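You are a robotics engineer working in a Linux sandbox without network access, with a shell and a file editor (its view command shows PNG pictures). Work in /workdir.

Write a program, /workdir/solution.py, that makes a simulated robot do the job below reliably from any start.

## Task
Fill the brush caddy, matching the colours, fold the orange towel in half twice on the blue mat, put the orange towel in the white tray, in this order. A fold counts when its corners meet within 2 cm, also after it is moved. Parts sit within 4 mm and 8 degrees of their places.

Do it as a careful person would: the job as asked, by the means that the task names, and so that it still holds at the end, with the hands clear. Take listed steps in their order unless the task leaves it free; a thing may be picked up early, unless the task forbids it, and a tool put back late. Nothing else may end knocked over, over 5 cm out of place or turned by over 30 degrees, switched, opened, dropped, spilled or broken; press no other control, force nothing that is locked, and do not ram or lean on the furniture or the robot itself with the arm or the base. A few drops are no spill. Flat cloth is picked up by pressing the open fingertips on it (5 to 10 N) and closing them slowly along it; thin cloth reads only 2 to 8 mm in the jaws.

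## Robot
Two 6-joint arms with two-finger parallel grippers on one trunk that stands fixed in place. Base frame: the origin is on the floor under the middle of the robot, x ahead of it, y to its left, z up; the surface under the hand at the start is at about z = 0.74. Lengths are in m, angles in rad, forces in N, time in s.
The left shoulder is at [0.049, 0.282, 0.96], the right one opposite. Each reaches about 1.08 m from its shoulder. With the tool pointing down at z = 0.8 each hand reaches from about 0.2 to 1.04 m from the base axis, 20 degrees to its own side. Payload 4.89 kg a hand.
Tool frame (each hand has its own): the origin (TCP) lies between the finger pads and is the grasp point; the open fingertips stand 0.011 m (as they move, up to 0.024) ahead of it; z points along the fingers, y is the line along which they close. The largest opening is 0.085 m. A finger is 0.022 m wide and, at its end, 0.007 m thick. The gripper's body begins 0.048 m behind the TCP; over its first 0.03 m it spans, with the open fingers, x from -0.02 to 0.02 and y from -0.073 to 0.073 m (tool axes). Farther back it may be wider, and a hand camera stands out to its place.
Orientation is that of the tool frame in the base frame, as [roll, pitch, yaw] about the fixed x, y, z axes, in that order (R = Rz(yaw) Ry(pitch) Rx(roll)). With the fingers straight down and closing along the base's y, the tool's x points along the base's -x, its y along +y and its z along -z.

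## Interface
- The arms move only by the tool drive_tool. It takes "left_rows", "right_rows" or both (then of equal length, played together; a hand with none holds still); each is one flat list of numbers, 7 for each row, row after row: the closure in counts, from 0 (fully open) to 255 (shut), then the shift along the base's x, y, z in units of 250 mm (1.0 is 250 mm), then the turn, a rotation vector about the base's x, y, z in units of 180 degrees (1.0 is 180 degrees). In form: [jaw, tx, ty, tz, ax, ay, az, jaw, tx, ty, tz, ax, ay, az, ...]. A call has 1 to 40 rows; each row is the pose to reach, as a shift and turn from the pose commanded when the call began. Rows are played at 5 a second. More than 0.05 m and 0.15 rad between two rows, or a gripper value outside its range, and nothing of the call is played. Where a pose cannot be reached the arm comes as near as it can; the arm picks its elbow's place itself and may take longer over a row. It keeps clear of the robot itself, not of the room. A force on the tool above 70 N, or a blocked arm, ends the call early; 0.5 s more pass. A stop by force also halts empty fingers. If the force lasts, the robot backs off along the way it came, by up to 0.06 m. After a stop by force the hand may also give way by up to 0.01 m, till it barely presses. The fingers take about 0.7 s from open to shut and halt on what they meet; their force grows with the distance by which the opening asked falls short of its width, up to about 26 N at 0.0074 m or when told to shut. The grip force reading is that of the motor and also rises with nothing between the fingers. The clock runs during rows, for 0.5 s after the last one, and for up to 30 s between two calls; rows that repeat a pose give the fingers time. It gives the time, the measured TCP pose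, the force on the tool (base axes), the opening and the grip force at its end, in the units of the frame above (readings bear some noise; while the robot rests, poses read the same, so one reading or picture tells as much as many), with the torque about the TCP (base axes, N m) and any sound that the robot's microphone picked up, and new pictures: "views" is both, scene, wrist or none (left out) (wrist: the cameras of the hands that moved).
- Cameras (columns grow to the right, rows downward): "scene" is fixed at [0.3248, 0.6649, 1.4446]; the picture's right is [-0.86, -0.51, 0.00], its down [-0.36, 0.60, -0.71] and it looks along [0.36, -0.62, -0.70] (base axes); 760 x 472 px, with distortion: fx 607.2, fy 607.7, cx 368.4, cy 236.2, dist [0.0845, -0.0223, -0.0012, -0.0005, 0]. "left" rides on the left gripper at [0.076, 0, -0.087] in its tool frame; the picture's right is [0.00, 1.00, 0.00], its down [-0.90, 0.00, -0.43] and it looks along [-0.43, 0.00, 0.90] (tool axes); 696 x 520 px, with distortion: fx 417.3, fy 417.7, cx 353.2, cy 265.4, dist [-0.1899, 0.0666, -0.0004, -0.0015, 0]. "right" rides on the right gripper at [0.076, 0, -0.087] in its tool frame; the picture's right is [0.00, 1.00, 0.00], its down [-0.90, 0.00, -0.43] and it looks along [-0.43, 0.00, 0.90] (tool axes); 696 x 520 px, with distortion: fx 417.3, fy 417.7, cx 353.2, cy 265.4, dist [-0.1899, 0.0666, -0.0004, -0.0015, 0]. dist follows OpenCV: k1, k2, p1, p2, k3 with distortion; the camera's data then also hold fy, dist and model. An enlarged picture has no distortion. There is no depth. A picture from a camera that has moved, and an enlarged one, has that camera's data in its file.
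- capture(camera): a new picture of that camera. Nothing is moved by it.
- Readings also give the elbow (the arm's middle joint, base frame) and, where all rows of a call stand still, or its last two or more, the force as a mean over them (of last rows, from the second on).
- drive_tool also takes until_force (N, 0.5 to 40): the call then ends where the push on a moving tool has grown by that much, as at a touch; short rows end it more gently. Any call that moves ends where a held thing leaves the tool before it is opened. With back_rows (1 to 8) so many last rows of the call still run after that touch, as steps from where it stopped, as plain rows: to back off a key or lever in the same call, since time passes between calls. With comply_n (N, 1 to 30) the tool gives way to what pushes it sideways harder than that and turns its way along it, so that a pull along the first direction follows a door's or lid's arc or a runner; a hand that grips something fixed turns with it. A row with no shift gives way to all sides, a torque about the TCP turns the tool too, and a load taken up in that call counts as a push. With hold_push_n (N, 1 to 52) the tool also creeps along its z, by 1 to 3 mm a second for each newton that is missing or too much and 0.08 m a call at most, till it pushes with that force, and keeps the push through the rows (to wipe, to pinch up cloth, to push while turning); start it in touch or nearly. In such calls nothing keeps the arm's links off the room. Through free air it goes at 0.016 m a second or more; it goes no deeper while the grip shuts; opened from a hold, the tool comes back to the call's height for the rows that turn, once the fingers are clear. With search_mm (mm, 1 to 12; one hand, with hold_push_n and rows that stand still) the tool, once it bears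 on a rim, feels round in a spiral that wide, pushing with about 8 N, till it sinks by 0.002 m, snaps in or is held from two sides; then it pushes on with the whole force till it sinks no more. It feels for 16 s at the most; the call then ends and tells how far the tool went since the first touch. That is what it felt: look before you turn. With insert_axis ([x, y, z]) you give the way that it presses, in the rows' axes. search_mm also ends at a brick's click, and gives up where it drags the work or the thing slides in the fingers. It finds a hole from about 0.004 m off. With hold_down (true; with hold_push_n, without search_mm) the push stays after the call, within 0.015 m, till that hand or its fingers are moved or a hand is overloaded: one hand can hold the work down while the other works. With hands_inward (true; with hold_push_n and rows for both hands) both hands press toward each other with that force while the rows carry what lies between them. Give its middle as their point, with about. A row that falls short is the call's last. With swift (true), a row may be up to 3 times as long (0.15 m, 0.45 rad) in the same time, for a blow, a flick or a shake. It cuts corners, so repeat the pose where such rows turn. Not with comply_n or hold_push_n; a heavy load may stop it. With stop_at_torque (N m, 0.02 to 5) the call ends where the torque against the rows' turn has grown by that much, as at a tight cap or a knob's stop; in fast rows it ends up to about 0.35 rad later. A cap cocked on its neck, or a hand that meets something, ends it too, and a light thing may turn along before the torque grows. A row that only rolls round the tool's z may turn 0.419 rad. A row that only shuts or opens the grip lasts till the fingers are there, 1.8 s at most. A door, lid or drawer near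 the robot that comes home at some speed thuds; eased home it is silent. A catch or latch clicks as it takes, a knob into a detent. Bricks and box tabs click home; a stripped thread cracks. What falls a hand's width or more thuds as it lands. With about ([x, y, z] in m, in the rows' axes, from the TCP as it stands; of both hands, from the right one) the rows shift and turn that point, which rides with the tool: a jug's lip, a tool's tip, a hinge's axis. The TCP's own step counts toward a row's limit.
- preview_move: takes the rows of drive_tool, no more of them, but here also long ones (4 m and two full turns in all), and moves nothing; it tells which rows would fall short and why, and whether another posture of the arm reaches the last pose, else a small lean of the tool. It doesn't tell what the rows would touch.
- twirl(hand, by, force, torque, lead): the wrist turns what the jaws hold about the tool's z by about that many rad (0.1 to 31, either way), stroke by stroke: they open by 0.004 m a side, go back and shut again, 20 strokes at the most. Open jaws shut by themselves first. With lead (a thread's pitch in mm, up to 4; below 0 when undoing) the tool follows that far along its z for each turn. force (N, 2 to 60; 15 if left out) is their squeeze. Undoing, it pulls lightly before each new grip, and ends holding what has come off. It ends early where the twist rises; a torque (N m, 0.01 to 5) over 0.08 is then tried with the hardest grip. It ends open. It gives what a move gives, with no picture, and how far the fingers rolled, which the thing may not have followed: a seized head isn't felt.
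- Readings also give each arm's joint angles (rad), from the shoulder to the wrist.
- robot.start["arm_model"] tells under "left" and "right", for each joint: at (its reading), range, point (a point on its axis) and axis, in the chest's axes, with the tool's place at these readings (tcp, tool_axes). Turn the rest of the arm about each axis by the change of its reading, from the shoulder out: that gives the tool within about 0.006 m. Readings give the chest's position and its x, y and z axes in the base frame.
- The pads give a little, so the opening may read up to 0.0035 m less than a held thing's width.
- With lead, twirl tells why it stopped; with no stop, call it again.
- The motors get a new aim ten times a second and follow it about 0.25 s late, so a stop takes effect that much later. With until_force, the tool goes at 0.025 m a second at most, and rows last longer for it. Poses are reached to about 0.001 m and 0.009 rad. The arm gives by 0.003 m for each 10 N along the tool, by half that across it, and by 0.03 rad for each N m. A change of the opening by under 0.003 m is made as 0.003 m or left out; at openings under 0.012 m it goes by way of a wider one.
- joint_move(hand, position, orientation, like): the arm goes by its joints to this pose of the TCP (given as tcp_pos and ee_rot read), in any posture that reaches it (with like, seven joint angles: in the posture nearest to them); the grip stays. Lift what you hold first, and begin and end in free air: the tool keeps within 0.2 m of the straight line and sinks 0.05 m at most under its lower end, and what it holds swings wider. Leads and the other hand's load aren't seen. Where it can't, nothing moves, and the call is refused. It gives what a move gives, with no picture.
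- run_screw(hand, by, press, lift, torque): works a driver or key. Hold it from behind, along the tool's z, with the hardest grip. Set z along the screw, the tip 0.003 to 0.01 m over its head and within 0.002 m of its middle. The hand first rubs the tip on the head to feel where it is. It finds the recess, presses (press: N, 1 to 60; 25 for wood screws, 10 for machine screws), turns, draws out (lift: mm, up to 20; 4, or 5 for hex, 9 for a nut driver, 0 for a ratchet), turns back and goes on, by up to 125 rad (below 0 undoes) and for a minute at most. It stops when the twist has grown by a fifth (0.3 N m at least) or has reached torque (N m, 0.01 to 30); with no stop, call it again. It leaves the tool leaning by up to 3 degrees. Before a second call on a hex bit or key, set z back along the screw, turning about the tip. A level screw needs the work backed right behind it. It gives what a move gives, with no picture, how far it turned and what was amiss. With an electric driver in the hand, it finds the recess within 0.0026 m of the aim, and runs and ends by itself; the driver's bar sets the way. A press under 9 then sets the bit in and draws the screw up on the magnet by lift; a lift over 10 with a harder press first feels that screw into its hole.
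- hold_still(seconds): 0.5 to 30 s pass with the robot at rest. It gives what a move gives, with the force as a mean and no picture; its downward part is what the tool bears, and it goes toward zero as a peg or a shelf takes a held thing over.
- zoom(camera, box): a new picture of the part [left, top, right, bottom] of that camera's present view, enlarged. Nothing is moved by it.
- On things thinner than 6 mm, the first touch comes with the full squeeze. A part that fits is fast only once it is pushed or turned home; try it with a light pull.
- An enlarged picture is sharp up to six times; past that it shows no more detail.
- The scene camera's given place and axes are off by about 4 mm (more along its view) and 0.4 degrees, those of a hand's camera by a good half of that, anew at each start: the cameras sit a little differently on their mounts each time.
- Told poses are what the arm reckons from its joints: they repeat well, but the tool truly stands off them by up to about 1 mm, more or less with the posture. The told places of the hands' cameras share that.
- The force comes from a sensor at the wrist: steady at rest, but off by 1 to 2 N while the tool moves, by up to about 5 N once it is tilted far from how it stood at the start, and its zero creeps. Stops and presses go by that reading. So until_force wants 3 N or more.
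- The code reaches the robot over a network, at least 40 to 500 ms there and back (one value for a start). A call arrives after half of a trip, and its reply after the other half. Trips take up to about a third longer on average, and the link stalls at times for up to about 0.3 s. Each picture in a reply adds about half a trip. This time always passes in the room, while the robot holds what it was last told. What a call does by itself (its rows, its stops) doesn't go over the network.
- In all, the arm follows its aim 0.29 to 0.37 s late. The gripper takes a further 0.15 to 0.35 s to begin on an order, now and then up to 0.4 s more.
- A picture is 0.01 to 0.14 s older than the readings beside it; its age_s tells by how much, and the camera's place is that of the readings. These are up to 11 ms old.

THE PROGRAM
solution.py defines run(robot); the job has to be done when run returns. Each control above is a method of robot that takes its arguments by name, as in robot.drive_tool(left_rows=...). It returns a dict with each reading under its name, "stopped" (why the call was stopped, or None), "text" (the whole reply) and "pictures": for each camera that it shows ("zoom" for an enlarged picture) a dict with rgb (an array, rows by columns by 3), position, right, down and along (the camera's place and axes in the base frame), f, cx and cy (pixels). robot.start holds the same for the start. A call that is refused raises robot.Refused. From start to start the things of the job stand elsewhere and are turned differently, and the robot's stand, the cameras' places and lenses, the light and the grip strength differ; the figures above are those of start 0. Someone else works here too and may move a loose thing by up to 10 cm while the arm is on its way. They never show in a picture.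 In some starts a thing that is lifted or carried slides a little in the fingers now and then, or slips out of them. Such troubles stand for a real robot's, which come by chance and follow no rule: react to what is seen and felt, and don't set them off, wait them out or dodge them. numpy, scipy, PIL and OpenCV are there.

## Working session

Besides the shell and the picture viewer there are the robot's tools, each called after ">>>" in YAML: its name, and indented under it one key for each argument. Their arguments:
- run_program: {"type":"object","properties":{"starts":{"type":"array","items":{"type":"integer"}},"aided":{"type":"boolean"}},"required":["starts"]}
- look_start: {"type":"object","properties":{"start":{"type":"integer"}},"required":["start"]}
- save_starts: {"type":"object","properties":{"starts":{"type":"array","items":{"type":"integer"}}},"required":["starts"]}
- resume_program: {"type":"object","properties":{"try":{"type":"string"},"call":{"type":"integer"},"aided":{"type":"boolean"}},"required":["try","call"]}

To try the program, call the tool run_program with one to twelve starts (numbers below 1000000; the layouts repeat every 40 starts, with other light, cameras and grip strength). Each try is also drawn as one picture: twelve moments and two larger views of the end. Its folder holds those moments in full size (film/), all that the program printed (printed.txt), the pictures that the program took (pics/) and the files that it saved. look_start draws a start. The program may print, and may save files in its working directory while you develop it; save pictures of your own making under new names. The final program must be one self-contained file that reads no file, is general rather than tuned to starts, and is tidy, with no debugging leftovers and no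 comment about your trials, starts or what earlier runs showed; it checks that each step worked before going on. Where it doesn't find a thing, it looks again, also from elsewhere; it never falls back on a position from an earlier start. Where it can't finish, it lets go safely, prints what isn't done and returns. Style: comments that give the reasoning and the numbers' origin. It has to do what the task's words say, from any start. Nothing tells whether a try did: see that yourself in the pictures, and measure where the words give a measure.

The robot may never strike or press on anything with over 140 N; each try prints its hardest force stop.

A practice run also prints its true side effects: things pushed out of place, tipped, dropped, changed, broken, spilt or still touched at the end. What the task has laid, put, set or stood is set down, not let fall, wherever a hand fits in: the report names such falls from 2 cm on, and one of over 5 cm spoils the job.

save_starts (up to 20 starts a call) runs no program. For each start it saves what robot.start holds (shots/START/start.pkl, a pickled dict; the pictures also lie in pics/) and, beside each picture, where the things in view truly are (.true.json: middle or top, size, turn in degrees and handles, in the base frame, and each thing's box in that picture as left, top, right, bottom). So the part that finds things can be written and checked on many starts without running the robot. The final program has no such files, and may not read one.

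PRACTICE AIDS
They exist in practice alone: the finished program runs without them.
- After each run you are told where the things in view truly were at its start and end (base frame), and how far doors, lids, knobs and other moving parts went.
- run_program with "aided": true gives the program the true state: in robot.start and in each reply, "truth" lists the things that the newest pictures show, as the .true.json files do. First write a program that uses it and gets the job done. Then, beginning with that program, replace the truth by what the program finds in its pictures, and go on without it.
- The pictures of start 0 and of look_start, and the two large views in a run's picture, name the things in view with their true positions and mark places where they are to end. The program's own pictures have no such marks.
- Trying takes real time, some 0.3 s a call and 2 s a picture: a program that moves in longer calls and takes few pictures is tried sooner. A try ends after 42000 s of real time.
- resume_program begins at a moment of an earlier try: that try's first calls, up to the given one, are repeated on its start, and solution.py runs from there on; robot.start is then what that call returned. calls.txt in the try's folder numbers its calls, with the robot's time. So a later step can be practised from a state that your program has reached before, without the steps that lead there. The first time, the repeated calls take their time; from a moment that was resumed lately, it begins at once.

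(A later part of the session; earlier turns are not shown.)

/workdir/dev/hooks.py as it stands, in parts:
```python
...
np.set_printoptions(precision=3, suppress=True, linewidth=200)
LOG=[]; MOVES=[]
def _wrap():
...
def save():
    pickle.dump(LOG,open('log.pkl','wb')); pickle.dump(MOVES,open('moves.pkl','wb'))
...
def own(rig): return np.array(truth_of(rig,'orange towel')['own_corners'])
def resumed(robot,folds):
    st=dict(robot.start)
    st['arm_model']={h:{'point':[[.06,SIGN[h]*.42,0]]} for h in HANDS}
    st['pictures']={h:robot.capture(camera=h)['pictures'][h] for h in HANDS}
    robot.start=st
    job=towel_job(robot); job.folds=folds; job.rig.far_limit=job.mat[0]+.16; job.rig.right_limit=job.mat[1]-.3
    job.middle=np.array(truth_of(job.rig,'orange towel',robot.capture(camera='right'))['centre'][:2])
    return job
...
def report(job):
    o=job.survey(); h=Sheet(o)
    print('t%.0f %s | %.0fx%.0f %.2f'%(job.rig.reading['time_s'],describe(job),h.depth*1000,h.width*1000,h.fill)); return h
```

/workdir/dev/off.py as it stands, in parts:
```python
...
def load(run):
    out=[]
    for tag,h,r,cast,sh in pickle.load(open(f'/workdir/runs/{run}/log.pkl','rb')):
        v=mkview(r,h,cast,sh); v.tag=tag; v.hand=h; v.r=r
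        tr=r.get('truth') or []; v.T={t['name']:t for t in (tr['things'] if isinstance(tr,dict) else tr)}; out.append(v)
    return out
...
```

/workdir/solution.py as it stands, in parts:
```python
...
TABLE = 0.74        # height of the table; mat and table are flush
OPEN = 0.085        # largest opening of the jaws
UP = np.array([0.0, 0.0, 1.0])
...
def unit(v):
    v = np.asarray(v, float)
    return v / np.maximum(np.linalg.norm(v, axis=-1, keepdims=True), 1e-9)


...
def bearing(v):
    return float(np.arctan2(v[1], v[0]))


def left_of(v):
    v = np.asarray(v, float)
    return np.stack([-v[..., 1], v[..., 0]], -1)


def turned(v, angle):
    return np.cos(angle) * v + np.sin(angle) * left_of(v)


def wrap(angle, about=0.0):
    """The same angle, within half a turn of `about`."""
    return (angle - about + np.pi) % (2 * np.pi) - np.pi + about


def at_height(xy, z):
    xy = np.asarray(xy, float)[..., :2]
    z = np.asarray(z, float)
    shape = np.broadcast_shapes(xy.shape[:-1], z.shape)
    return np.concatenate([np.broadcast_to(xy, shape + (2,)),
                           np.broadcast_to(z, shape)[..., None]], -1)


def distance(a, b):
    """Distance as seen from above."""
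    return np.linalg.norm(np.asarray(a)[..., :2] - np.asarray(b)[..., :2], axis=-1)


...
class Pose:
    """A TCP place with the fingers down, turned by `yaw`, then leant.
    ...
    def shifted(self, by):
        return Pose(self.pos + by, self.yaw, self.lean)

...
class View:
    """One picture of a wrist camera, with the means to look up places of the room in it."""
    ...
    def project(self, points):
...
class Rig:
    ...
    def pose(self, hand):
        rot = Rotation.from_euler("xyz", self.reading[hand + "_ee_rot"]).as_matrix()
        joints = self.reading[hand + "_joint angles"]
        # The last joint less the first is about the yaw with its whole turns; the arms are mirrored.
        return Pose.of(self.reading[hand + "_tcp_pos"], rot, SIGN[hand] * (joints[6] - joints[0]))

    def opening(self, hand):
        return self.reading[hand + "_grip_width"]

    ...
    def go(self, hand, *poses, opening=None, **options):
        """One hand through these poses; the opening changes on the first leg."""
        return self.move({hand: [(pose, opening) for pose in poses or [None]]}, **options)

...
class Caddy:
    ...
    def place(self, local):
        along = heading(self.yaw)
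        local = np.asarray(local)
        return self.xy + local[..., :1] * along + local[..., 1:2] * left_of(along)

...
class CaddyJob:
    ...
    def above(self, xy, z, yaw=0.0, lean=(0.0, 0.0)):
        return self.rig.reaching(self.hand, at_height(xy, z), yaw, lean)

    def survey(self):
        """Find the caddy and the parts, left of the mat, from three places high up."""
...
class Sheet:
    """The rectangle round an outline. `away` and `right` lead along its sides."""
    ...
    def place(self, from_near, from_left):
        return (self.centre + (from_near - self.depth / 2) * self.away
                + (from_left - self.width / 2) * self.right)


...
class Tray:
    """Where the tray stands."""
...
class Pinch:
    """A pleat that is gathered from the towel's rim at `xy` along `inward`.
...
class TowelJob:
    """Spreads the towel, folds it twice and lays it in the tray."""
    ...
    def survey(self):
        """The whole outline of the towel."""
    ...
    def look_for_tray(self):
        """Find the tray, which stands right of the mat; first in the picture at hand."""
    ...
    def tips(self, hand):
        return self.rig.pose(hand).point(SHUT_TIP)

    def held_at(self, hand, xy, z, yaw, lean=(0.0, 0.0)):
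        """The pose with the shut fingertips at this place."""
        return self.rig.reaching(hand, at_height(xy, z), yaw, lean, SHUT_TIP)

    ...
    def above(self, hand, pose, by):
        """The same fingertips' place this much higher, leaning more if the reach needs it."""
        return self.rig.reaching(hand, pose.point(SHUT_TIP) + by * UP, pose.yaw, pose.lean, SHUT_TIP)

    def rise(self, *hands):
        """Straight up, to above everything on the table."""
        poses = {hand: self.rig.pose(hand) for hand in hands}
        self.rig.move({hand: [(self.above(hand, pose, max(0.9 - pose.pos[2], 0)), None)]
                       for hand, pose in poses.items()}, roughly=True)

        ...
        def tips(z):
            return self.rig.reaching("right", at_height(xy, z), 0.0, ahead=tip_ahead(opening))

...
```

```bash
cd /workdir && ls runs | tail -30; for d in runs/036* runs/037*; do echo "== $d"; grep -h "^t[0-9]* f[12]\|f[12] \[" $d/printed.txt | sed 's/.*\(t[0-9]* f[12]\)/\1/' ; done
```

```text
024_start0
024_start11
024_start18
024_start21
025_start0
026_start11
027_start0
028_start11
029_start0
030_start18
031_start0
032_start0
033_start0
034_start0
034_start11
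034_start18
034_start21
035_start11
036_start11
036_start18
036_start21
036_start3
036_start31
036_start7
037_start16
037_start21
037_start3
037_start38
037_start4
037_start5
== runs/036_start11
t124 f1 [ -5. -17.] [ 2. -3.] | 157x321 0.97
t148 f2 [[3, 2], [0, -6], [0, 1], [-2, 4]] max 10 | 151x164 0.95
t182 f2 [[2, -8], [-9, -1], [-3, 2], [9, 8]] max 20 | 164x165 0.90
== runs/036_start18
t130 f1 [-6. -9.] [-4.  0.] | 160x325 0.94
t156 f2 [[5, 3], [2, -12], [-6, 4], [-1, 4]] max 17 | 155x163 0.94
t195 f2 [[3, -8], [-12, -3], [1, 4], [7, 7]] max 21 | 163x164 0.91
== runs/036_start21
t180 f1 [ -5. -11.] [ 0. -2.] | 158x319 0.97
t202 f2 [[3, 5], [0, -7], [-2, 0], [-2, 2]] max 12 | 152x162 0.94
t233 f2 [[4, -3], [-8, -1], [-4, 2], [8, 2]] max 16 | 165x158 0.92
== runs/036_start3
== runs/036_start31
t132 f1 [ -8. -12.] [1. 0.] | 160x321 0.95
t154 f2 [[6, 1], [1, -14], [-4, 7], [-5, 7]] max 21 | 153x164 0.94
t186 f2 [[1, -11], [-12, -4], [0, 5], [9, 9]] max 25 | 164x163 0.91
== runs/036_start7
t94 f1 [ -1. -17.] [ 1. -2.] | 158x323 0.96
t116 f2 [[1, 4], [0, -9], [-1, 1], [-2, 3]] max 13 | 153x164 0.94
t149 f2 [[5, -7], [-11, -1], [-2, 2], [10, 7]] max 22 | 166x163 0.90
== runs/037_start16
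t154 f1 [-4. -9.] [0. 1.] | 158x324 0.95
t177 f2 [[-6, 7], [-6, -8], [6, 1], [5, 1]] max 15 | 162x163 0.93
t209 f2 [[3, 10], [-8, 4], [-1, -10], [5, -4]] max 20 | 167x155 0.94
== runs/037_start21
t109 f1 [ -3. -14.] [-2.  0.] | 157x324 0.95
t133 f1 [ -5. -14.] [-2.  0.] | 157x332 0.92
t153 f1 [ -9. -13.] [-2.  0.] | 158x319 0.92
t173 f1 [ -9. -12.] [-3.  0.] | 159x308 0.92
t192 f1 [-10. -10.] [-3.  0.] | 164x280 0.90
== runs/037_start3
t107 f1 [ -5. -11.] [-5. -1.] | 159x323 0.96
t131 f2 [[-5, 9], [-8, -4], [4, -4], [10, -2]] max 19 | 162x160 0.95
t166 f2 [[7, 2], [-5, 8], [2, -5], [-5, -5]] max 15 | 157x162 0.95
== runs/037_start38
t179 f1 [ 4. 21.] [-9.  9.] | 157x326 0.96
t201 f2 [[8, 2], [-11, 4], [-12, 4], [16, -10]] max 31 | 169x162 0.91
t232 f2 [[-3, -13], [10, 12], [5, 10], [-12, -11]] max 32 | 164x161 0.92
== runs/037_start4
t114 f1 [-5. -9.] [-2.  1.] | 158x322 0.95
t135 f2 [[-6, 10], [-7, -6], [6, -2], [8, -3]] max 19 | 165x159 0.94
t167 f2 [[8, 6], [-8, -1], [-3, -15], [4, 9]] max 25 | 165x157 0.93
== runs/037_start5
t100 f1 [  0. -13.] [ 0. -3.] | 157x321 0.97
t123 f2 [[-6, 6], [-6, -5], [6, -2], [6, 0]] max 14 | 163x163 0.93
t156 f2 [[5, 7], [-8, 8], [-3, -6], [6, -8]] max 21 | 166x158 0.94
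```

```bash
cd /workdir && python3 -c "
import pickle
L=pickle.load(open('runs/036_start7/log.pkl','rb'))
r=L[-1][2]
tr=r['truth']
for t in (tr['things'] if isinstance(tr,dict) else tr):
    if 'towel' in t['name']: print(t)
"; ls runs/036_start7; cat dev/s18.py dev/s23.py
```

```text
{'name': 'orange towel', 'centre': [0.645, -0.418, 0.756], 'corners': [[0.561, -0.485, 0.749], [0.714, -0.504, 0.751], [0.734, -0.352, 0.757], [0.566, -0.343, 0.753]], 'top_z': 0.781, 'own_corners': [[0.582, -0.349, 0.771], [0.566, -0.343, 0.753], [0.575, -0.34, 0.75], [0.587, -0.335, 0.75]], 'lies_open': 0.27}
calls.txt
film
film.png
log.pkl
moves.pkl
pics
printed.txt
solution.py
exec(open('/workdir/dev/off.py').read())
# usage: s18.py cols scale run:idx,idx ...   (raw pictures, or with t suffix rectified)
ims=[];lab=[]
if len(sys.argv)==2:
    print([(i,v.tag.split('/')[-2:][0][:9],v.hand[0],round(v.r['time_s'])) for i,v in enumerate(load(sys.argv[1]))]); sys.exit()
for a in sys.argv[3:]:
    run,idx=a.split(':'); V=load(run)
    for i in idx.split(','):
        v=V[int(i.rstrip('t'))]
        if i.endswith('t'): im=annot(v,half=.208,res=.0008)
        else:
            im=bgr(v,.8); T=v.T.get('orange towel')
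            if T:
                for k,p in enumerate(v.project(T['own_corners'])): cv2.putText(im,str(k),tuple(map(int,p)),0,.6,(255,255,255)); cv2.circle(im,tuple(map(int,p)),2,(255,255,255),-1)
        ims.append(im); lab.append(f'{run} {i} {v.tag[-22:]} {v.hand}')
mont(ims,int(sys.argv[1]),'view/a.png',float(sys.argv[2]),lab)
exec(open('/workdir/dev/off.py').read())
np.set_printoptions(precision=0,suppress=True)
# corners relative to fingertips (base axes) for moves with tag
for run in sys.argv[2:]:
    print('==',run)
    for i,(tag,goal,r) in enumerate(moves(run)):
        tr=r.get('truth') or []; T={t['name']:t for t in (tr['things'] if isinstance(tr,dict) else tr)}
        if 'orange towel' in T and any(k in tag for k in sys.argv[1].split(',')):
            h=list(goal)[-1]; rot=Rotation.from_euler('xyz',r[h+'_ee_rot']).as_matrix(); tip=np.array(r[h+'_tcp_pos'])+rot[:,2]*tip_ahead(r[h+'_grip_width'])
            oc=np.array(T['orange towel']['own_corners'])
            print(i,'%.0f'%r['time_s'],tag[-12:],(tip*1000).astype(int),'w%.1f'%(r[h+'_grip_width']*1000),'|',*((oc-[*tip[:2],TABLE])*1000).round().astype(int),'max %.0f'%(1000*distance(oc[:,None],oc[None]).max()))
```

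```bash
cd /workdir && grep -n "" runs/036_start7/calls.txt | awk 'NR>=78 && NR<=112' | cut -c1-110; for r in 036_start11 036_start21 037_start5 037_start16; do echo $r; python3 - <<EOF
import re
for l in open('runs/$r/calls.txt'):
    print(l.strip()[:60]) if any(k in l for k in {'036_start11':['147.','148.','149.'],'036_start21':['201.','202.','203.'],'037_start5':['122.','123.','124.'],'037_start16':['176.','177.','178.']}['$r']) else 0
EOF
done
```

```text
036_start11
63 147.8 s drive_tool
036_start21
98 202.0 s drive_tool
037_start5
56 122.8 s drive_tool
037_start16
82 176.7 s drive_tool
```

```bash
cd /workdir && python3 dev/s23.py carry 036_start7 036_start11 037_start4
```

```text
== 036_start7
54 120 /carry/pinch [ 553 -224  773] w70.3 | [-20 -11  26] [-21 -24  10] [-22 -14   8] [-23 -12   3] max 13
55 122 /carry/pinch [ 553 -224  750] w70.3 | [-20 -10  26] [-21 -23  11] [-22 -13   8] [-23 -11   3] max 13
56 123 /carry/pinch [ 553 -223  747] w72.0 | [-19  -9  28] [-21 -23  11] [-22 -14   8] [-23 -12   3] max 14
57 127 /carry/pinch [ 563 -213  748] w12.3 | [-11   1  53] [-5 -5 16] [-9  2 15] [-11   3   9] max 10
58 128 /carry/pinch [ 562 -213  762] w11.5 | [-10   1  68] [-4 -5 31] [-9  2 30] [-10   3  24] max 10
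59 131 step/carry [ 607 -160  971] w11.5 | [-13  -2 276] [ -4  -5 239] [ -9   2 238] [-10   3 232] max 10
60 134 step/carry [ 695 -467  971] w10.9 | [ -7  17 273] [ -4   7 238] [  3  11 236] [  5  11 230] max 13
61 139 step/carry [ 612 -390  765] w10.9 | [-6 11 68] [-4  6 33] [ 3 11 31] [ 5 11 26] max 11
62 141 step/carry [ 607 -387  777] w40.0 | [15  6 77] [-13  16  45] [-8 18 39] [-3 20 34] max 30
63 142 step/carry [ 600 -380  816] w40.0 | [-19  32  31] [-35  38  13] [-26  41  10] [-14  46  10] max 22
64 143 p/carry/rise [ 600 -380  878] w40.0 | [-19  32  31] [-35  38  13] [-26  41  10] [-14  46  10] max 22
== 036_start11
61 151 /carry/pinch [ 461 -519  773] w69.5 | [-21 -13  28] [-24 -21  10] [-24 -14   7] [-26 -11   3] max 10
62 154 /carry/pinch [ 463 -518  749] w69.5 | [-21 -12  31] [-24 -20   7] [-25 -14   6] [-27 -11   2] max 9
63 155 /carry/pinch [ 463 -518  747] w70.3 | [-21 -11  32] [-25 -21   8] [-26 -14   7] [-28 -11   3] max 11
64 159 /carry/pinch [ 474 -508  748] w12.2 | [-10   0  56] [-6 -2 14] [-9  3 13] [-11   5   9] max 9
65 160 /carry/pinch [ 472 -508  763] w11.0 | [-11   0  71] [-6 -2 30] [-10   4  28] [-12   6  24] max 10
66 164 step/carry [ 518 -456  969] w10.6 | [-14  -4 276] [ -7  -3 235] [-10   3 234] [-12   5 230] max 9
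67 168 step/carry [ 596 -768  969] w10.6 | [ -7  18 274] [ -1   8 234] [  4  10 232] [  7  13 228] max 15
68 172 step/carry [ 514 -692  765] w10.6 | [-7 12 72] [-2  7 31] [ 4 10 29] [ 6 12 25] max 13
69 174 step/carry [ 508 -688  776] w39.9 | [ 0 15 79] [-11  16  38] [-5 15 34] [-3 20 31] max 11
70 175 step/carry [ 501 -682  818] w39.9 | [-24  35  29] [-35  42  14] [-29  45   9] [-17  51  11] max 20
71 177 p/carry/rise [ 501 -681  878] w39.9 | [-24  34  30] [-35  41  14] [-29  44   9] [-17  50  11] max 20
== 037_start4
62 139 /carry/pinch [ 612 -196  773] w69.2 | [-26  -5  24] [-27 -21  22] [-14 -17   8] [-12 -18   3] max 19
63 141 /carry/pinch [ 612 -195  750] w69.2 | [-25  -5  25] [-24 -19   4] [-14 -17   8] [-12 -18   3] max 18
64 142 /carry/pinch [ 613 -194  747] w70.0 | [-23  -5  27] [-23 -20   5] [-13 -18   8] [-11 -19   3] max 18
65 145 /carry/pinch [ 625 -186  748] w10.4 | [-12   3  51] [-2 -4 12] [ 1 -7 18] [ 2 -8 10] max 18
66 146 /carry/pinch [ 622 -187  763] w10.0 | [-12   4  65] [-3 -3 26] [ 0 -6 32] [ 1 -8 24] max 18
67 149 step/carry [ 678 -143  976] w9.6 | [-15   1 279] [ -3  -3 240] [  0  -7 246] [  2  -8 238] max 19
68 153 step/carry [ 743 -470  977] w9.2 | [ -4  19 277] [ -3   5 241] [ -9   0 246] [ -7  -1 239] max 20
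69 158 step/carry [ 662 -386  764] w9.2 | [-5 13 66] [-4  4 28] [-10  -2  33] [-7 -2 25] max 16
70 159 step/carry [ 657 -382  777] w39.6 | [ 6 16 71] [-13  13  38] [-18   5  42] [-15   6  36] max 26
71 160 step/carry [ 651 -373  817] w39.6 | [-22  29  30] [-38  22   8] [-33   7   9] [-26  32   7] max 26
72 162 p/carry/rise [ 652 -374  878] w39.6 | [-23  29  30] [-39  22   8] [-34   8   9] [-27  32   7] max 25
```

```bash
cd /workdir && grep -n " 11[4-7]\.[0-9] s" runs/036_start7/calls.txt; grep " 13[4-6]\.[0-9] s" runs/037_start4/calls.txt; grep " 15[5-7]\.[0-9] s" runs/036_start18/calls.txt
cat >> dev/hooks.py <<'EOF'
SHOTS=[]
def observe(job,xy,frm,far=.26,tilt=1.15):
    """left camera looks at xy from level direction frm"""
    rig=job.rig; d=-unit(frm); yaw=wrap(bearing(d)); lean=tilt-.1
    p=Pose([0,0,0],yaw,lean*d); look=p.rot@np.array([-.1,0,.995]); cam=at_height(xy,TABLE+.03)-far*look
    # camera is below the tool when it leans away from it: keep it off the table
    p=Pose(cam-p.rot@np.array([.076,0,-.087]),yaw,lean*d)
    rig.go('left',p.shifted(.12*UP),p,opening=OPEN,roughly=True); job.obs=at_height(xy,TABLE+.03)
def shot(job,label,at=None,half=.075):
    rig=job.rig; pic=rig.robot.capture(camera='left')['pictures']['left']
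    v=View(pic,rig.pose('left'),OPEN,np.ones(3),np.zeros(3)); at=job.obs if at is None else at
    c=v.project(at); r=half*417/np.linalg.norm(at-v.origin)
    im=cv2.getRectSubPix(np.ascontiguousarray(pic['rgb'][...,::-1]),(int(2*r),int(1.6*r)),tuple(map(float,c)))
    im=cv2.resize(im,(400,320),interpolation=cv2.INTER_CUBIC); cv2.putText(im,label,(4,16),0,.5,(255,255,255)); SHOTS.append(im)
    ims=SHOTS+[im*0]*(-len(SHOTS)%4)
    cv2.imwrite('shots.png',np.vstack([np.hstack(ims[i:i+4]) for i in range(0,len(ims),4)]))
EOF
cat > dev/x5.py <<'EOF'
def run(robot):
    job=resumed(robot,2); rig=job.rig; hand='right'
    try:
        job.look_for_tray(); sheet=report(job)
        inward = unit(sheet.away - sheet.right); xy=sheet.place(0.003, sheet.width - 0.003)
        way = Pinch(xy, inward, bearing(inward) - np.pi / 2, 4)
        rig.go(hand,job.above(hand,way.pose,.09),way.pose.shifted(.025*UP),opening=way.opening,rest=1)
        observe(job,xy+.03*inward,left_of(inward)); shot(job,'before')
        rig.go(hand,way.pose.shifted(.002*UP),speed=.02,until_force=6)
        rig.go(hand,least=3,hold_push_n=way.push); shot(job,'pressed')
        for w in (.05,.03,0):
            rig.go(hand,rig.pose(hand).shifted(at_height(.004*inward,0)),opening=w,least=3,rest=1,hold_push_n=way.push); shot(job,'w %.1f'%(1e3*rig.opening(hand)))
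        rig.go(hand,rig.pose(hand).shifted(.03*UP),speed=.1); shot(job,'lifted')
        rig.go(hand,rig.pose(hand).shifted(-.015*UP),speed=.1); 
        rig.go(hand,rig.pose(hand).shifted(at_height(-.005*inward,.012)),opening=.04,least=3,rest=1); shot(job,'opened')
        rig.go(hand,rig.pose(hand).shifted(at_height(-.01*inward,.04)),speed=.08); shot(job,'left')
        job.rise(hand); job.rise('left'); report(job)
    finally: save()
EOF
cat src/*.py dev/hooks.py dev/x5.py > solution.py; sed -i 's/^LOG=\[\]; MOVES=\[\]/LOG=[]; MOVES=[]; LIMIT=99/' dev/hooks.py solution.py
```

```text
55:55 114.6 s drive_tool
56:56 116.2 s drive_tool
64 134.8 s drive_tool
62 156.1 s drive_tool
```

>>> resume_program:
  try: "036_start7"
  call: 56
  aided: true

```text
start 7: the program ran to its end; ended at 154 s after 31 calls; force stops 0; side effects: none; picture: runs/038_start7/film.png
truly, at the start (base frame, m): brush caddy middle [0.658, 0.346, 0.758], turned 98.0 degrees; red dauber brush middle [0.688, 0.148, 0.784], turned -83.0 degrees; green dauber brush middle [0.503, 0.162, 0.784], turned 52.0 degrees; yellow dauber brush middle [0.51, 0.389, 0.784], turned 50.0 degrees; black dauber brush middle [0.595, 0.15, 0.784], turned -165.0 degrees; teal bottle middle [0.843, 0.237, 0.79], turned 169.0 degrees; purple bottle middle [0.496, 0.312, 0.79], turned 159.0 degrees; orange towel middle [0.76, -0.109, 0.759], its own corners [[0.7, -0.013, 0.743], [0.682, -0.13, 0.743], [0.77, -0.257, 0.743], [0.749, -0.024, 0.775]], 30% lying open; blue mat top [0.695, -0.08, 0.74], turned 90.0 degrees; tray top [0.655, -0.43, 0.744], turned -90.0 degrees; white tray middle [0.655, -0.43, 0.755], turned -90.0 degrees
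truly, at the end (base frame, m): brush caddy middle [0.658, 0.346, 0.758], turned 98.0 degrees; red dauber brush middle [0.688, 0.148, 0.784], turned -83.0 degrees; green dauber brush middle [0.504, 0.162, 0.784], turned 52.0 degrees; yellow dauber brush middle [0.51, 0.389, 0.784], turned 50.0 degrees; black dauber brush middle [0.595, 0.15, 0.784], turned -165.0 degrees; teal bottle middle [0.843, 0.237, 0.79], turned 169.0 degrees; purple bottle middle [0.496, 0.312, 0.79], turned 159.0 degrees; orange towel middle [0.591, -0.177, 0.752], its own corners [[0.522, -0.245, 0.765], [0.519, -0.26, 0.75], [0.521, -0.249, 0.747], [0.522, -0.245, 0.743]], 25% lying open; blue mat top [0.695, -0.08, 0.74], turned 90.0 degrees; tray top [0.655, -0.43, 0.744], turned -90.0 degrees; white tray middle [0.655, -0.43, 0.755], turned -90.0 degrees
t124 f2 [[1, 4], [0, -9], [-1, 1], [-2, 3]] max 13 | 153x163 0.94
t153 f2 [[1, 5], [-2, -10], [0, 1], [1, 5]] max 15 | 153x163 0.94
```

View /workdir/runs/038_start7/shots.png

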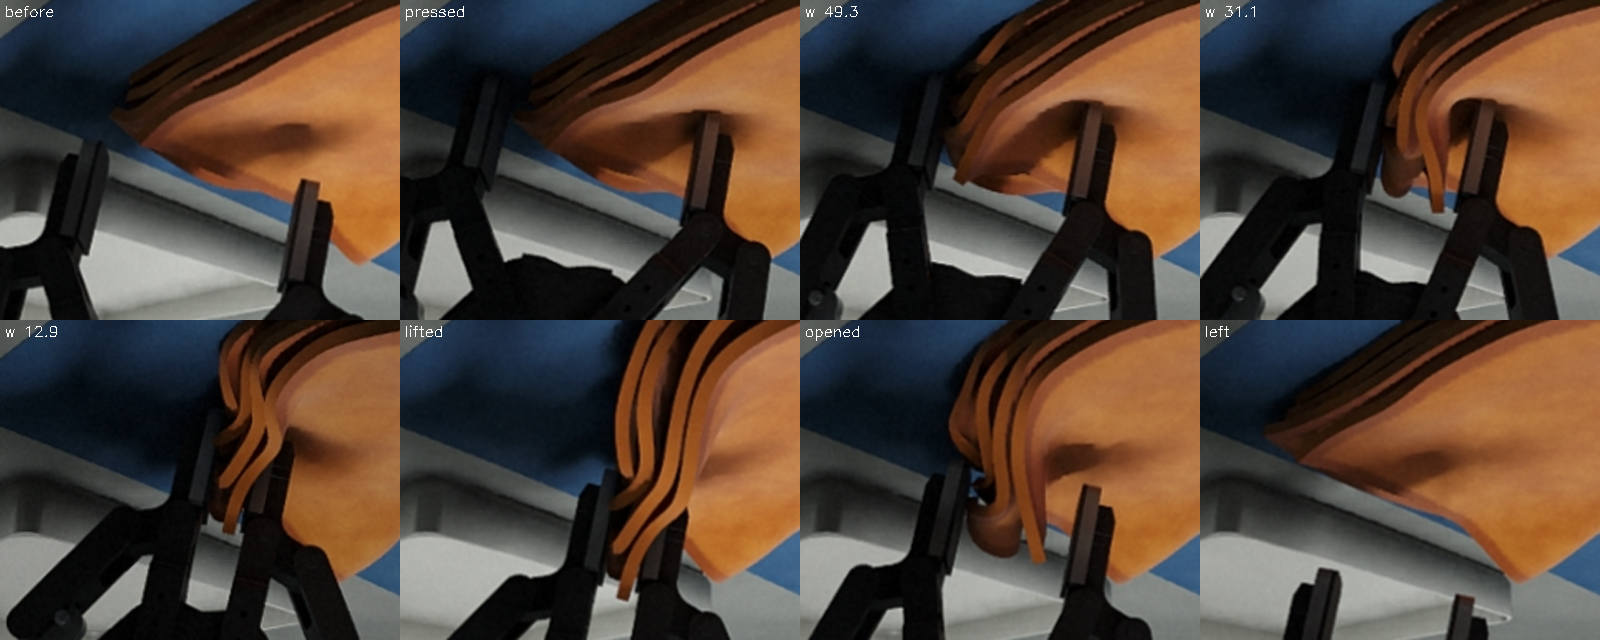

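```bash
cd /workdir && sed -i 's/im=cv2.resize(im,(400,320),interpolation=cv2.INTER_CUBIC)/im=cv2.resize(im[::-1,::-1].copy(),(400,320),interpolation=cv2.INTER_CUBIC)/' dev/hooks.py
cat > dev/x5.py <<'EOF'
def run(robot):
    job=resumed(robot,2); rig=job.rig; hand='right'
    try:
        job.look_for_tray(); sheet=report(job)
        inward = unit(sheet.away - sheet.right); xy=sheet.place(0.003, sheet.width - 0.003)
        pinch = Pinch(xy, inward, bearing(inward) - np.pi / 2, 4)
        job.pinch({hand:pinch})
        observe(job,xy+.1*inward,left_of(inward),far=.33,tilt=1.3); job.obs=job.obs+[0,0,.06]
        def sh(l): shot(job,l,half=.16); oc=own(rig); print(l,((oc-job.tips(hand))*1000).round().astype(int).tolist())
        held = job.tips(hand)[:2]
        hangs = sheet.place(sheet.depth, 0) - held
        free = np.linalg.norm(hangs) - 0.015
        def over(along, z, turn=0):
            return job.held_at(hand, held + along * unit(hangs), TABLE + z, pinch.pose.yaw + turn, 0.3 * turned(pinch.inward, turn))
        rig.go(hand, over(0.015, 0.07), over(0.07, free + 0.07), speed=0.1); sh('up')
        rig.go(hand, over(0.7 * free, free + 0.07), speed=0.12, rest=2); sh('over')
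        rig.go(hand, over(0.7 * free, free + 0.0),speed=.08); sh('a')
        rig.go(hand, over(0.35 * free, 0.7 * free),speed=.08); sh('b')
        rig.go(hand, over(0.1 * free, 0.35 * free),speed=.08); sh('c')
        rig.go(hand, over(0, 0.02), speed=0.08); sh('d')
        rig.go(hand, over(-0.005, 0.032), opening=0.04, least=3, rest=1); sh('open')
        rig.go(hand, over(-0.015, 0.076), speed=0.08); sh('off')
        job.rise(hand); job.rise('left'); report(job)
    finally: save()
EOF
cat src/*.py dev/hooks.py dev/x5.py > solution.py
```

```text
(no output)
```

>>> resume_program:
  try: "036_start7"
  call: 56
  aided: true

```text
start 7: the program ran to its end; ended at 161 s after 34 calls; force stops 0; side effects: none; picture: runs/039_start7/film.png
truly, at the start (base frame, m): brush caddy middle [0.658, 0.346, 0.758], turned 98.0 degrees; red dauber brush middle [0.688, 0.148, 0.784], turned -83.0 degrees; green dauber brush middle [0.503, 0.162, 0.784], turned 52.0 degrees; yellow dauber brush middle [0.51, 0.389, 0.784], turned 50.0 degrees; black dauber brush middle [0.595, 0.15, 0.784], turned -165.0 degrees; teal bottle middle [0.843, 0.237, 0.79], turned 169.0 degrees; purple bottle middle [0.496, 0.312, 0.79], turned 159.0 degrees; orange towel middle [0.76, -0.109, 0.759], its own corners [[0.7, -0.013, 0.743], [0.682, -0.13, 0.743], [0.77, -0.257, 0.743], [0.749, -0.024, 0.775]], 30% lying open; blue mat top [0.695, -0.08, 0.74], turned 90.0 degrees; tray top [0.655, -0.43, 0.744], turned -90.0 degrees; white tray middle [0.655, -0.43, 0.755], turned -90.0 degrees
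truly, at the end (base frame, m): brush caddy middle [0.658, 0.346, 0.758], turned 98.0 degrees; red dauber brush middle [0.688, 0.148, 0.784], turned -83.0 degrees; green dauber brush middle [0.504, 0.162, 0.784], turned 52.0 degrees; yellow dauber brush middle [0.51, 0.389, 0.784], turned 50.0 degrees; black dauber brush middle [0.595, 0.15, 0.784], turned -165.0 degrees; teal bottle middle [0.843, 0.237, 0.79], turned 169.0 degrees; purple bottle middle [0.496, 0.312, 0.79], turned 159.0 degrees; orange towel middle [0.586, -0.175, 0.752], its own corners [[0.524, -0.247, 0.765], [0.521, -0.263, 0.751], [0.521, -0.254, 0.747], [0.513, -0.246, 0.747]], 27% lying open; blue mat top [0.695, -0.08, 0.74], turned 90.0 degrees; tray top [0.655, -0.43, 0.744], turned -90.0 degrees; white tray middle [0.655, -0.43, 0.755], turned -90.0 degrees
t124 f2 [[1, 4], [0, -9], [-1, 1], [-2, 3]] max 13 | 153x163 0.94
up [[-13, -3, 44], [-4, -6, 8], [-9, 1, 7], [-9, 2, 1]]
over [[-13, -2, 44], [-4, -5, 8], [-9, 2, 7], [-10, 3, 1]]
a [[-14, -3, 44], [-4, -6, 8], [-10, 1, 7], [-10, 2, 1]]
b [[-14, -2, 44], [-5, -5, 8], [-10, 1, 7], [-10, 3, 0]]
c [[-14, -3, 44], [-5, -6, 8], [-10, 1, 7], [-10, 2, 1]]
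d [[-13, -2, 44], [-4, -5, 8], [-9, 2, 7], [-10, 3, 0]]
open [[-8, 11, 35], [-13, -15, 7], [-18, -10, 5], [-17, -4, -1]]
off [[-27, -21, -51], [-30, -37, -65], [-30, -28, -69], [-38, -20, -69]]
t161 f2 [[4, 6], [1, -11], [1, -2], [-7, 7]] max 19 | 154x164 0.93
```

View /workdir/runs/039_start7/shots.png

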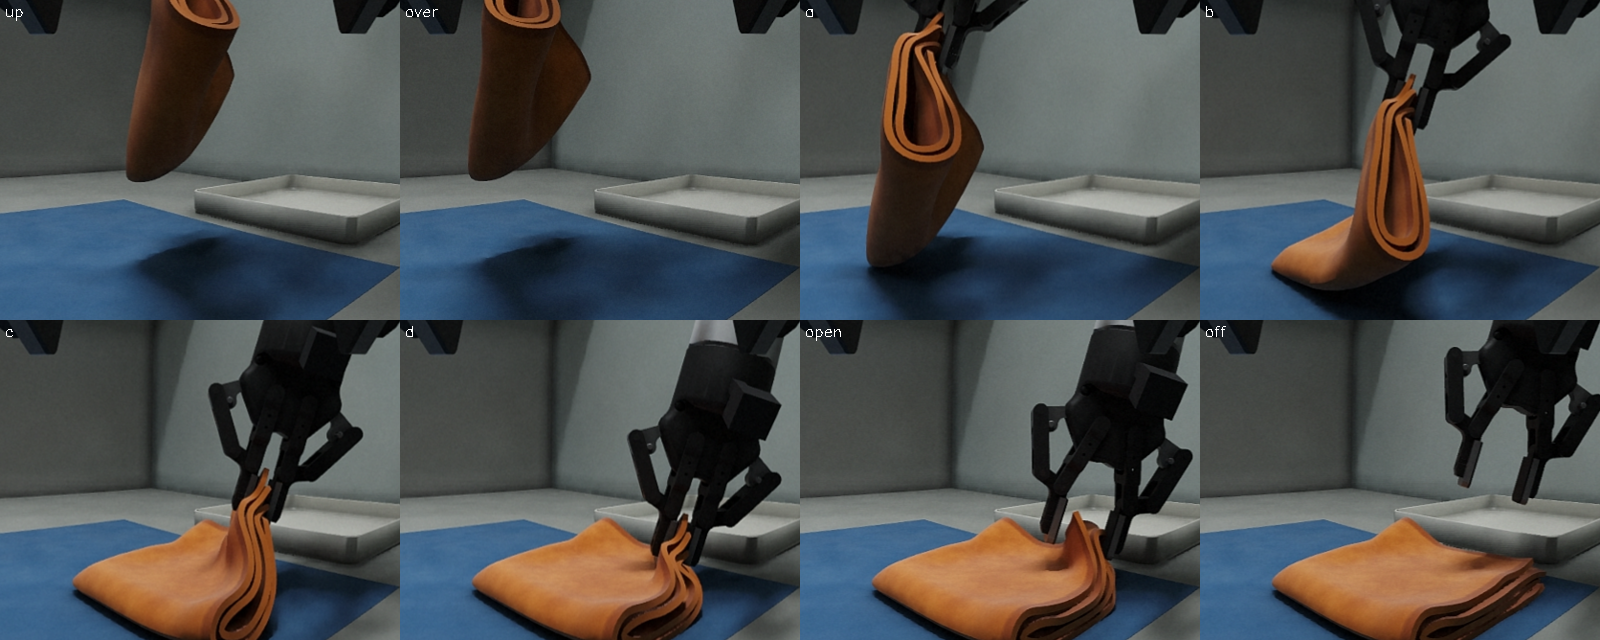

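```bash
cd /workdir && cat >> dev/hooks.py <<'EOF'
import os
def variant():
    """next free ticket; shared between resumed runs"""
    for k in range(200):
        try: os.close(os.open('/workdir/dev/tick/%d'%k,os.O_CREAT|os.O_EXCL)); return k
        except FileExistsError: pass
def frame(job,sheet):
    oc=own(job.rig)[:,:2]; oc=oc-oc.mean(0); return 1000*np.stack([oc@sheet.away,-oc@sheet.right],1)
EOF
cat > dev/x5.py <<'EOF'
def cycle(job,sheet,w=.07,l0=.2,push=10,slide=.012,ang=45,lean=.3,drag=0.,early=0.,zend=.02,rel=0,pat=0):
    rig=job.rig; hand='right'
    inward = turned(sheet.away,np.radians(ang)); xy=sheet.place(0.003, sheet.width - 0.003)
    Pinch.WAYS[4]=(w,l0,push,.005)
    pinch = Pinch(xy, inward, bearing(inward) - np.pi / 2, 4)
    job.pinch({hand:pinch}); op=rig.opening(hand)
    held = job.tips(hand)[:2]
    hangs = sheet.place(sheet.depth, 0) - held
    free = np.linalg.norm(hangs) - 0.015
    def over(along, z, lean=.3):
        return job.held_at(hand, held + along * unit(hangs), TABLE + z, pinch.pose.yaw, lean * pinch.inward)
    rig.go(hand, over(0.015, 0.07), over(0.07, free + 0.07), speed=0.1)
    s=drag+early
    rig.go(hand, over(0.7 * free+s, free + 0.07), speed=0.12, rest=2)
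    rig.go(hand, over(0.7 * free+s, free + 0.0),over(0.35 * free+drag+early/2, 0.7 * free),over(0.1 * free+drag, 0.35 * free,(lean+.3)/2),over(drag, zend,lean),over(0,zend,lean), speed=0.08)
    if rel==0:
        rig.go(hand, over(-0.005, zend+.012,lean), opening=0.04, least=3, rest=1)
        rig.go(hand, over(-0.015, 0.076,lean), speed=0.08)
    elif rel==1:
        rig.go(hand, over(-0.015, zend+.012,lean), opening=0.07, least=6, rest=1)
        rig.go(hand, over(-0.02, 0.076,lean), speed=0.08)
    job.rise(hand); return op
def run(robot):
    V=VAR[variant()%len(VAR)]; job=resumed(robot,2); rig=job.rig
    job.tray=Tray(job.mat+[-.04,-.35],0); TowelJob.survey=_sv
    try:
        h=Sheet(job.survey()); a=frame(job,h); print(V,'before',a.round().astype(int).tolist())
        for _ in range(2):
            op=cycle(job,h,**V); h=Sheet(job.survey()); b=frame(job,h)
            print(' w%.1f d'%(op*1e3),(b-a).round().astype(int).tolist(),'max %.0f'%distance(b[:,None],b[None]).max(),'%.0fx%.0f'%(h.depth*1e3,h.width*1e3)); a=b
    finally: save()
VAR=[dict(drag=.04),dict(early=.05),dict(drag=.03,lean=.8,zend=.025),dict(w=.085,l0=.15,drag=.03)]
EOF
mkdir -p dev/tick; chmod 777 dev/tick; rm -f dev/tick/*; cat src/*.py dev/hooks.py dev/x5.py > solution.py
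```

```text
(no output)
```

>>> resume_program:
  try: "036_start7"
  call: 56
  aided: true

```text
start 7: the program crashed; ended at 117 s after 4 calls; force stops 0; side effects: none; picture: runs/040_start7/film.png
truly, at the start (base frame, m): brush caddy middle [0.658, 0.346, 0.758], turned 98.0 degrees; red dauber brush middle [0.688, 0.148, 0.784], turned -83.0 degrees; green dauber brush middle [0.503, 0.162, 0.784], turned 52.0 degrees; yellow dauber brush middle [0.51, 0.389, 0.784], turned 50.0 degrees; black dauber brush middle [0.595, 0.15, 0.784], turned -165.0 degrees; teal bottle middle [0.843, 0.237, 0.79], turned 169.0 degrees; purple bottle middle [0.496, 0.312, 0.79], turned 159.0 degrees; orange towel middle [0.76, -0.109, 0.759], its own corners [[0.7, -0.013, 0.743], [0.682, -0.13, 0.743], [0.77, -0.257, 0.743], [0.749, -0.024, 0.775]], 30% lying open; blue mat top [0.695, -0.08, 0.74], turned 90.0 degrees; tray top [0.655, -0.43, 0.744], turned -90.0 degrees; white tray middle [0.655, -0.43, 0.755], turned -90.0 degrees
truly, at the end (base frame, m): brush caddy middle [0.658, 0.346, 0.758], turned 98.0 degrees; red dauber brush middle [0.688, 0.148, 0.784], turned -83.0 degrees; green dauber brush middle [0.504, 0.162, 0.784], turned 52.0 degrees; yellow dauber brush middle [0.51, 0.389, 0.784], turned 50.0 degrees; black dauber brush middle [0.595, 0.15, 0.784], turned -165.0 degrees; teal bottle middle [0.843, 0.237, 0.79], turned 169.0 degrees; purple bottle middle [0.496, 0.312, 0.79], turned 159.0 degrees; orange towel middle [0.602, -0.164, 0.752], its own corners [[0.533, -0.235, 0.766], [0.532, -0.248, 0.75], [0.531, -0.238, 0.748], [0.53, -0.236, 0.743]], 28% lying open; blue mat top [0.695, -0.08, 0.74], turned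 90.0 degrees; tray top [0.655, -0.43, 0.744], turned -90.0 degrees; white tray middle [0.655, -0.43, 0.755], turned -90.0 degrees
Traceback (most recent call last):
  File "solution.py", line 1922, in run
    job.tray=Tray(job.mat+[-.04,-.35],0); TowelJob.survey=_sv
                                                          ^^^
NameError: name '_sv' is not defined
```

```bash
cd /workdir && ls dev/tick; rm -f dev/tick/*; sed -i 's/; TowelJob.survey=_sv//' dev/x5.py; cat src/*.py dev/hooks.py dev/x5.py > solution.py
```

```text
0
```

>>> resume_program:
  try: "036_start7"
  call: 56
  aided: true

```text
start 7: the program ran to its end; ended at 176 s after 32 calls; force stops 0; side effects: none; picture: runs/041_start7/film.png
truly, at the start (base frame, m): brush caddy middle [0.658, 0.346, 0.758], turned 98.0 degrees; red dauber brush middle [0.688, 0.148, 0.784], turned -83.0 degrees; green dauber brush middle [0.503, 0.162, 0.784], turned 52.0 degrees; yellow dauber brush middle [0.51, 0.389, 0.784], turned 50.0 degrees; black dauber brush middle [0.595, 0.15, 0.784], turned -165.0 degrees; teal bottle middle [0.843, 0.237, 0.79], turned 169.0 degrees; purple bottle middle [0.496, 0.312, 0.79], turned 159.0 degrees; orange towel middle [0.76, -0.109, 0.759], its own corners [[0.7, -0.013, 0.743], [0.682, -0.13, 0.743], [0.77, -0.257, 0.743], [0.749, -0.024, 0.775]], 30% lying open; blue mat top [0.695, -0.08, 0.74], turned 90.0 degrees; tray top [0.655, -0.43, 0.744], turned -90.0 degrees; white tray middle [0.655, -0.43, 0.755], turned -90.0 degrees
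truly, at the end (base frame, m): brush caddy middle [0.658, 0.346, 0.758], turned 98.0 degrees; red dauber brush middle [0.688, 0.148, 0.784], turned -83.0 degrees; green dauber brush middle [0.504, 0.162, 0.784], turned 52.0 degrees; yellow dauber brush middle [0.51, 0.389, 0.784], turned 50.0 degrees; black dauber brush middle [0.595, 0.15, 0.784], turned -165.0 degrees; teal bottle middle [0.843, 0.237, 0.79], turned 169.0 degrees; purple bottle middle [0.496, 0.312, 0.79], turned 159.0 degrees; orange towel middle [0.577, -0.187, 0.751], its own corners [[0.511, -0.255, 0.765], [0.513, -0.273, 0.751], [0.506, -0.265, 0.746], [0.498, -0.253, 0.743]], 27% lying open; blue mat top [0.695, -0.08, 0.74], turned 90.0 degrees; tray top [0.655, -0.43, 0.744], turned -90.0 degrees; white tray middle [0.655, -0.43, 0.755], turned -90.0 degrees
{'drag': 0.04} before [[2, 4], [0, -9], [0, 1], [-1, 3]]
 w12.0 d [[1, 1], [1, -2], [1, -3], [-3, 4]] max 18 154x165
 w14.0 d [[1, 1], [5, -1], [-2, -2], [-4, 2]] max 25 160x165
```

>>> resume_program:
  try: "036_start7"
  call: 56
  aided: true

```text
start 7: the program ran to its end; ended at 176 s after 32 calls; force stops 0; side effects: none; picture: runs/042_start7/film.png
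truly, at the start (base frame, m): brush caddy middle [0.658, 0.346, 0.758], turned 98.0 degrees; red dauber brush middle [0.688, 0.148, 0.784], turned -83.0 degrees; green dauber brush middle [0.503, 0.162, 0.784], turned 52.0 degrees; yellow dauber brush middle [0.51, 0.389, 0.784], turned 50.0 degrees; black dauber brush middle [0.595, 0.15, 0.784], turned -165.0 degrees; teal bottle middle [0.843, 0.237, 0.79], turned 169.0 degrees; purple bottle middle [0.496, 0.312, 0.79], turned 159.0 degrees; orange towel middle [0.76, -0.109, 0.759], its own corners [[0.7, -0.013, 0.743], [0.682, -0.13, 0.743], [0.77, -0.257, 0.743], [0.749, -0.024, 0.775]], 30% lying open; blue mat top [0.695, -0.08, 0.74], turned 90.0 degrees; tray top [0.655, -0.43, 0.744], turned -90.0 degrees; white tray middle [0.655, -0.43, 0.755], turned -90.0 degrees
truly, at the end (base frame, m): brush caddy middle [0.658, 0.346, 0.758], turned 98.0 degrees; red dauber brush middle [0.688, 0.148, 0.784], turned -83.0 degrees; green dauber brush middle [0.504, 0.162, 0.784], turned 52.0 degrees; yellow dauber brush middle [0.51, 0.389, 0.784], turned 50.0 degrees; black dauber brush middle [0.595, 0.15, 0.784], turned -165.0 degrees; teal bottle middle [0.843, 0.237, 0.79], turned 169.0 degrees; purple bottle middle [0.496, 0.312, 0.79], turned 159.0 degrees; orange towel middle [0.581, -0.187, 0.751], its own corners [[0.51, -0.256, 0.765], [0.51, -0.272, 0.75], [0.512, -0.264, 0.746], [0.508, -0.253, 0.743]], 27% lying open; blue mat top [0.695, -0.08, 0.74], turned 90.0 degrees; tray top [0.655, -0.43, 0.744], turned -90.0 degrees; white tray middle [0.655, -0.43, 0.755], turned -90.0 degrees
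{'early': 0.05} before [[2, 4], [0, -9], [0, 1], [-1, 3]]
 w12.0 d [[-1, 1], [-1, -1], [2, -3], [0, 3]] max 16 153x163
 w13.2 d [[0, 0], [0, -1], [0, -1], [0, 2]] max 19 154x165
```

>>> resume_program:
  try: "036_start7"
  call: 56
  aided: true

```text
start 7: the program ran to its end; ended at 177 s after 32 calls; force stops 0; side effects: none; picture: runs/043_start7/film.png
truly, at the start (base frame, m): brush caddy middle [0.658, 0.346, 0.758], turned 98.0 degrees; red dauber brush middle [0.688, 0.148, 0.784], turned -83.0 degrees; green dauber brush middle [0.503, 0.162, 0.784], turned 52.0 degrees; yellow dauber brush middle [0.51, 0.389, 0.784], turned 50.0 degrees; black dauber brush middle [0.595, 0.15, 0.784], turned -165.0 degrees; teal bottle middle [0.843, 0.237, 0.79], turned 169.0 degrees; purple bottle middle [0.496, 0.312, 0.79], turned 159.0 degrees; orange towel middle [0.76, -0.109, 0.759], its own corners [[0.7, -0.013, 0.743], [0.682, -0.13, 0.743], [0.77, -0.257, 0.743], [0.749, -0.024, 0.775]], 30% lying open; blue mat top [0.695, -0.08, 0.74], turned 90.0 degrees; tray top [0.655, -0.43, 0.744], turned -90.0 degrees; white tray middle [0.655, -0.43, 0.755], turned -90.0 degrees
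truly, at the end (base frame, m): brush caddy middle [0.658, 0.346, 0.758], turned 98.0 degrees; red dauber brush middle [0.688, 0.148, 0.784], turned -83.0 degrees; green dauber brush middle [0.504, 0.162, 0.784], turned 52.0 degrees; yellow dauber brush middle [0.51, 0.389, 0.784], turned 50.0 degrees; black dauber brush middle [0.595, 0.15, 0.784], turned -165.0 degrees; teal bottle middle [0.843, 0.237, 0.79], turned 169.0 degrees; purple bottle middle [0.496, 0.312, 0.79], turned 159.0 degrees; orange towel middle [0.584, -0.185, 0.752], its own corners [[0.509, -0.255, 0.766], [0.512, -0.27, 0.748], [0.516, -0.261, 0.745], [0.507, -0.246, 0.744]], 27% lying open; blue mat top [0.695, -0.08, 0.74], turned 90.0 degrees; tray top [0.655, -0.43, 0.744], turned -90.0 degrees; white tray middle [0.655, -0.43, 0.755], turned -90.0 degrees
{'drag': 0.03, 'lean': 0.8, 'zend': 0.025} before [[2, 4], [0, -9], [0, 1], [-1, 3]]
 w12.0 d [[-3, 0], [1, -2], [2, -3], [-1, 6]] max 20 155x164
 w12.3 d [[-1, -1], [0, -1], [3, -1], [-2, 3]] max 25 156x165
```

>>> resume_program:
  try: "036_start7"
  call: 56
  aided: true

```text
start 7: the program ran to its end; ended at 178 s after 32 calls; force stops 0; side effects: none; picture: runs/044_start7/film.png
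truly, at the start (base frame, m): brush caddy middle [0.658, 0.346, 0.758], turned 98.0 degrees; red dauber brush middle [0.688, 0.148, 0.784], turned -83.0 degrees; green dauber brush middle [0.503, 0.162, 0.784], turned 52.0 degrees; yellow dauber brush middle [0.51, 0.389, 0.784], turned 50.0 degrees; black dauber brush middle [0.595, 0.15, 0.784], turned -165.0 degrees; teal bottle middle [0.843, 0.237, 0.79], turned 169.0 degrees; purple bottle middle [0.496, 0.312, 0.79], turned 159.0 degrees; orange towel middle [0.76, -0.109, 0.759], its own corners [[0.7, -0.013, 0.743], [0.682, -0.13, 0.743], [0.77, -0.257, 0.743], [0.749, -0.024, 0.775]], 30% lying open; blue mat top [0.695, -0.08, 0.74], turned 90.0 degrees; tray top [0.655, -0.43, 0.744], turned -90.0 degrees; white tray middle [0.655, -0.43, 0.755], turned -90.0 degrees
truly, at the end (base frame, m): brush caddy middle [0.658, 0.346, 0.758], turned 98.0 degrees; red dauber brush middle [0.688, 0.148, 0.784], turned -83.0 degrees; green dauber brush middle [0.504, 0.162, 0.784], turned 52.0 degrees; yellow dauber brush middle [0.51, 0.389, 0.784], turned 50.0 degrees; black dauber brush middle [0.595, 0.15, 0.784], turned -165.0 degrees; teal bottle middle [0.843, 0.237, 0.79], turned 169.0 degrees; purple bottle middle [0.496, 0.312, 0.79], turned 159.0 degrees; orange towel middle [0.574, -0.194, 0.752], its own corners [[0.504, -0.262, 0.759], [0.506, -0.278, 0.748], [0.503, -0.272, 0.743], [0.495, -0.256, 0.743]], 26% lying open; blue mat top [0.695, -0.08, 0.74], turned 90.0 degrees; tray top [0.655, -0.43, 0.744], turned -90.0 degrees; white tray middle [0.655, -0.43, 0.755], turned -90.0 degrees
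{'w': 0.085, 'l0': 0.15, 'drag': 0.03} before [[2, 4], [0, -9], [0, 1], [-1, 3]]
 w13.7 d [[-2, 1], [1, -1], [3, -3], [-1, 4]] max 17 154x163
 w15.1 d [[3, 0], [3, -1], [-1, -3], [-4, 4]] max 25 155x165
```

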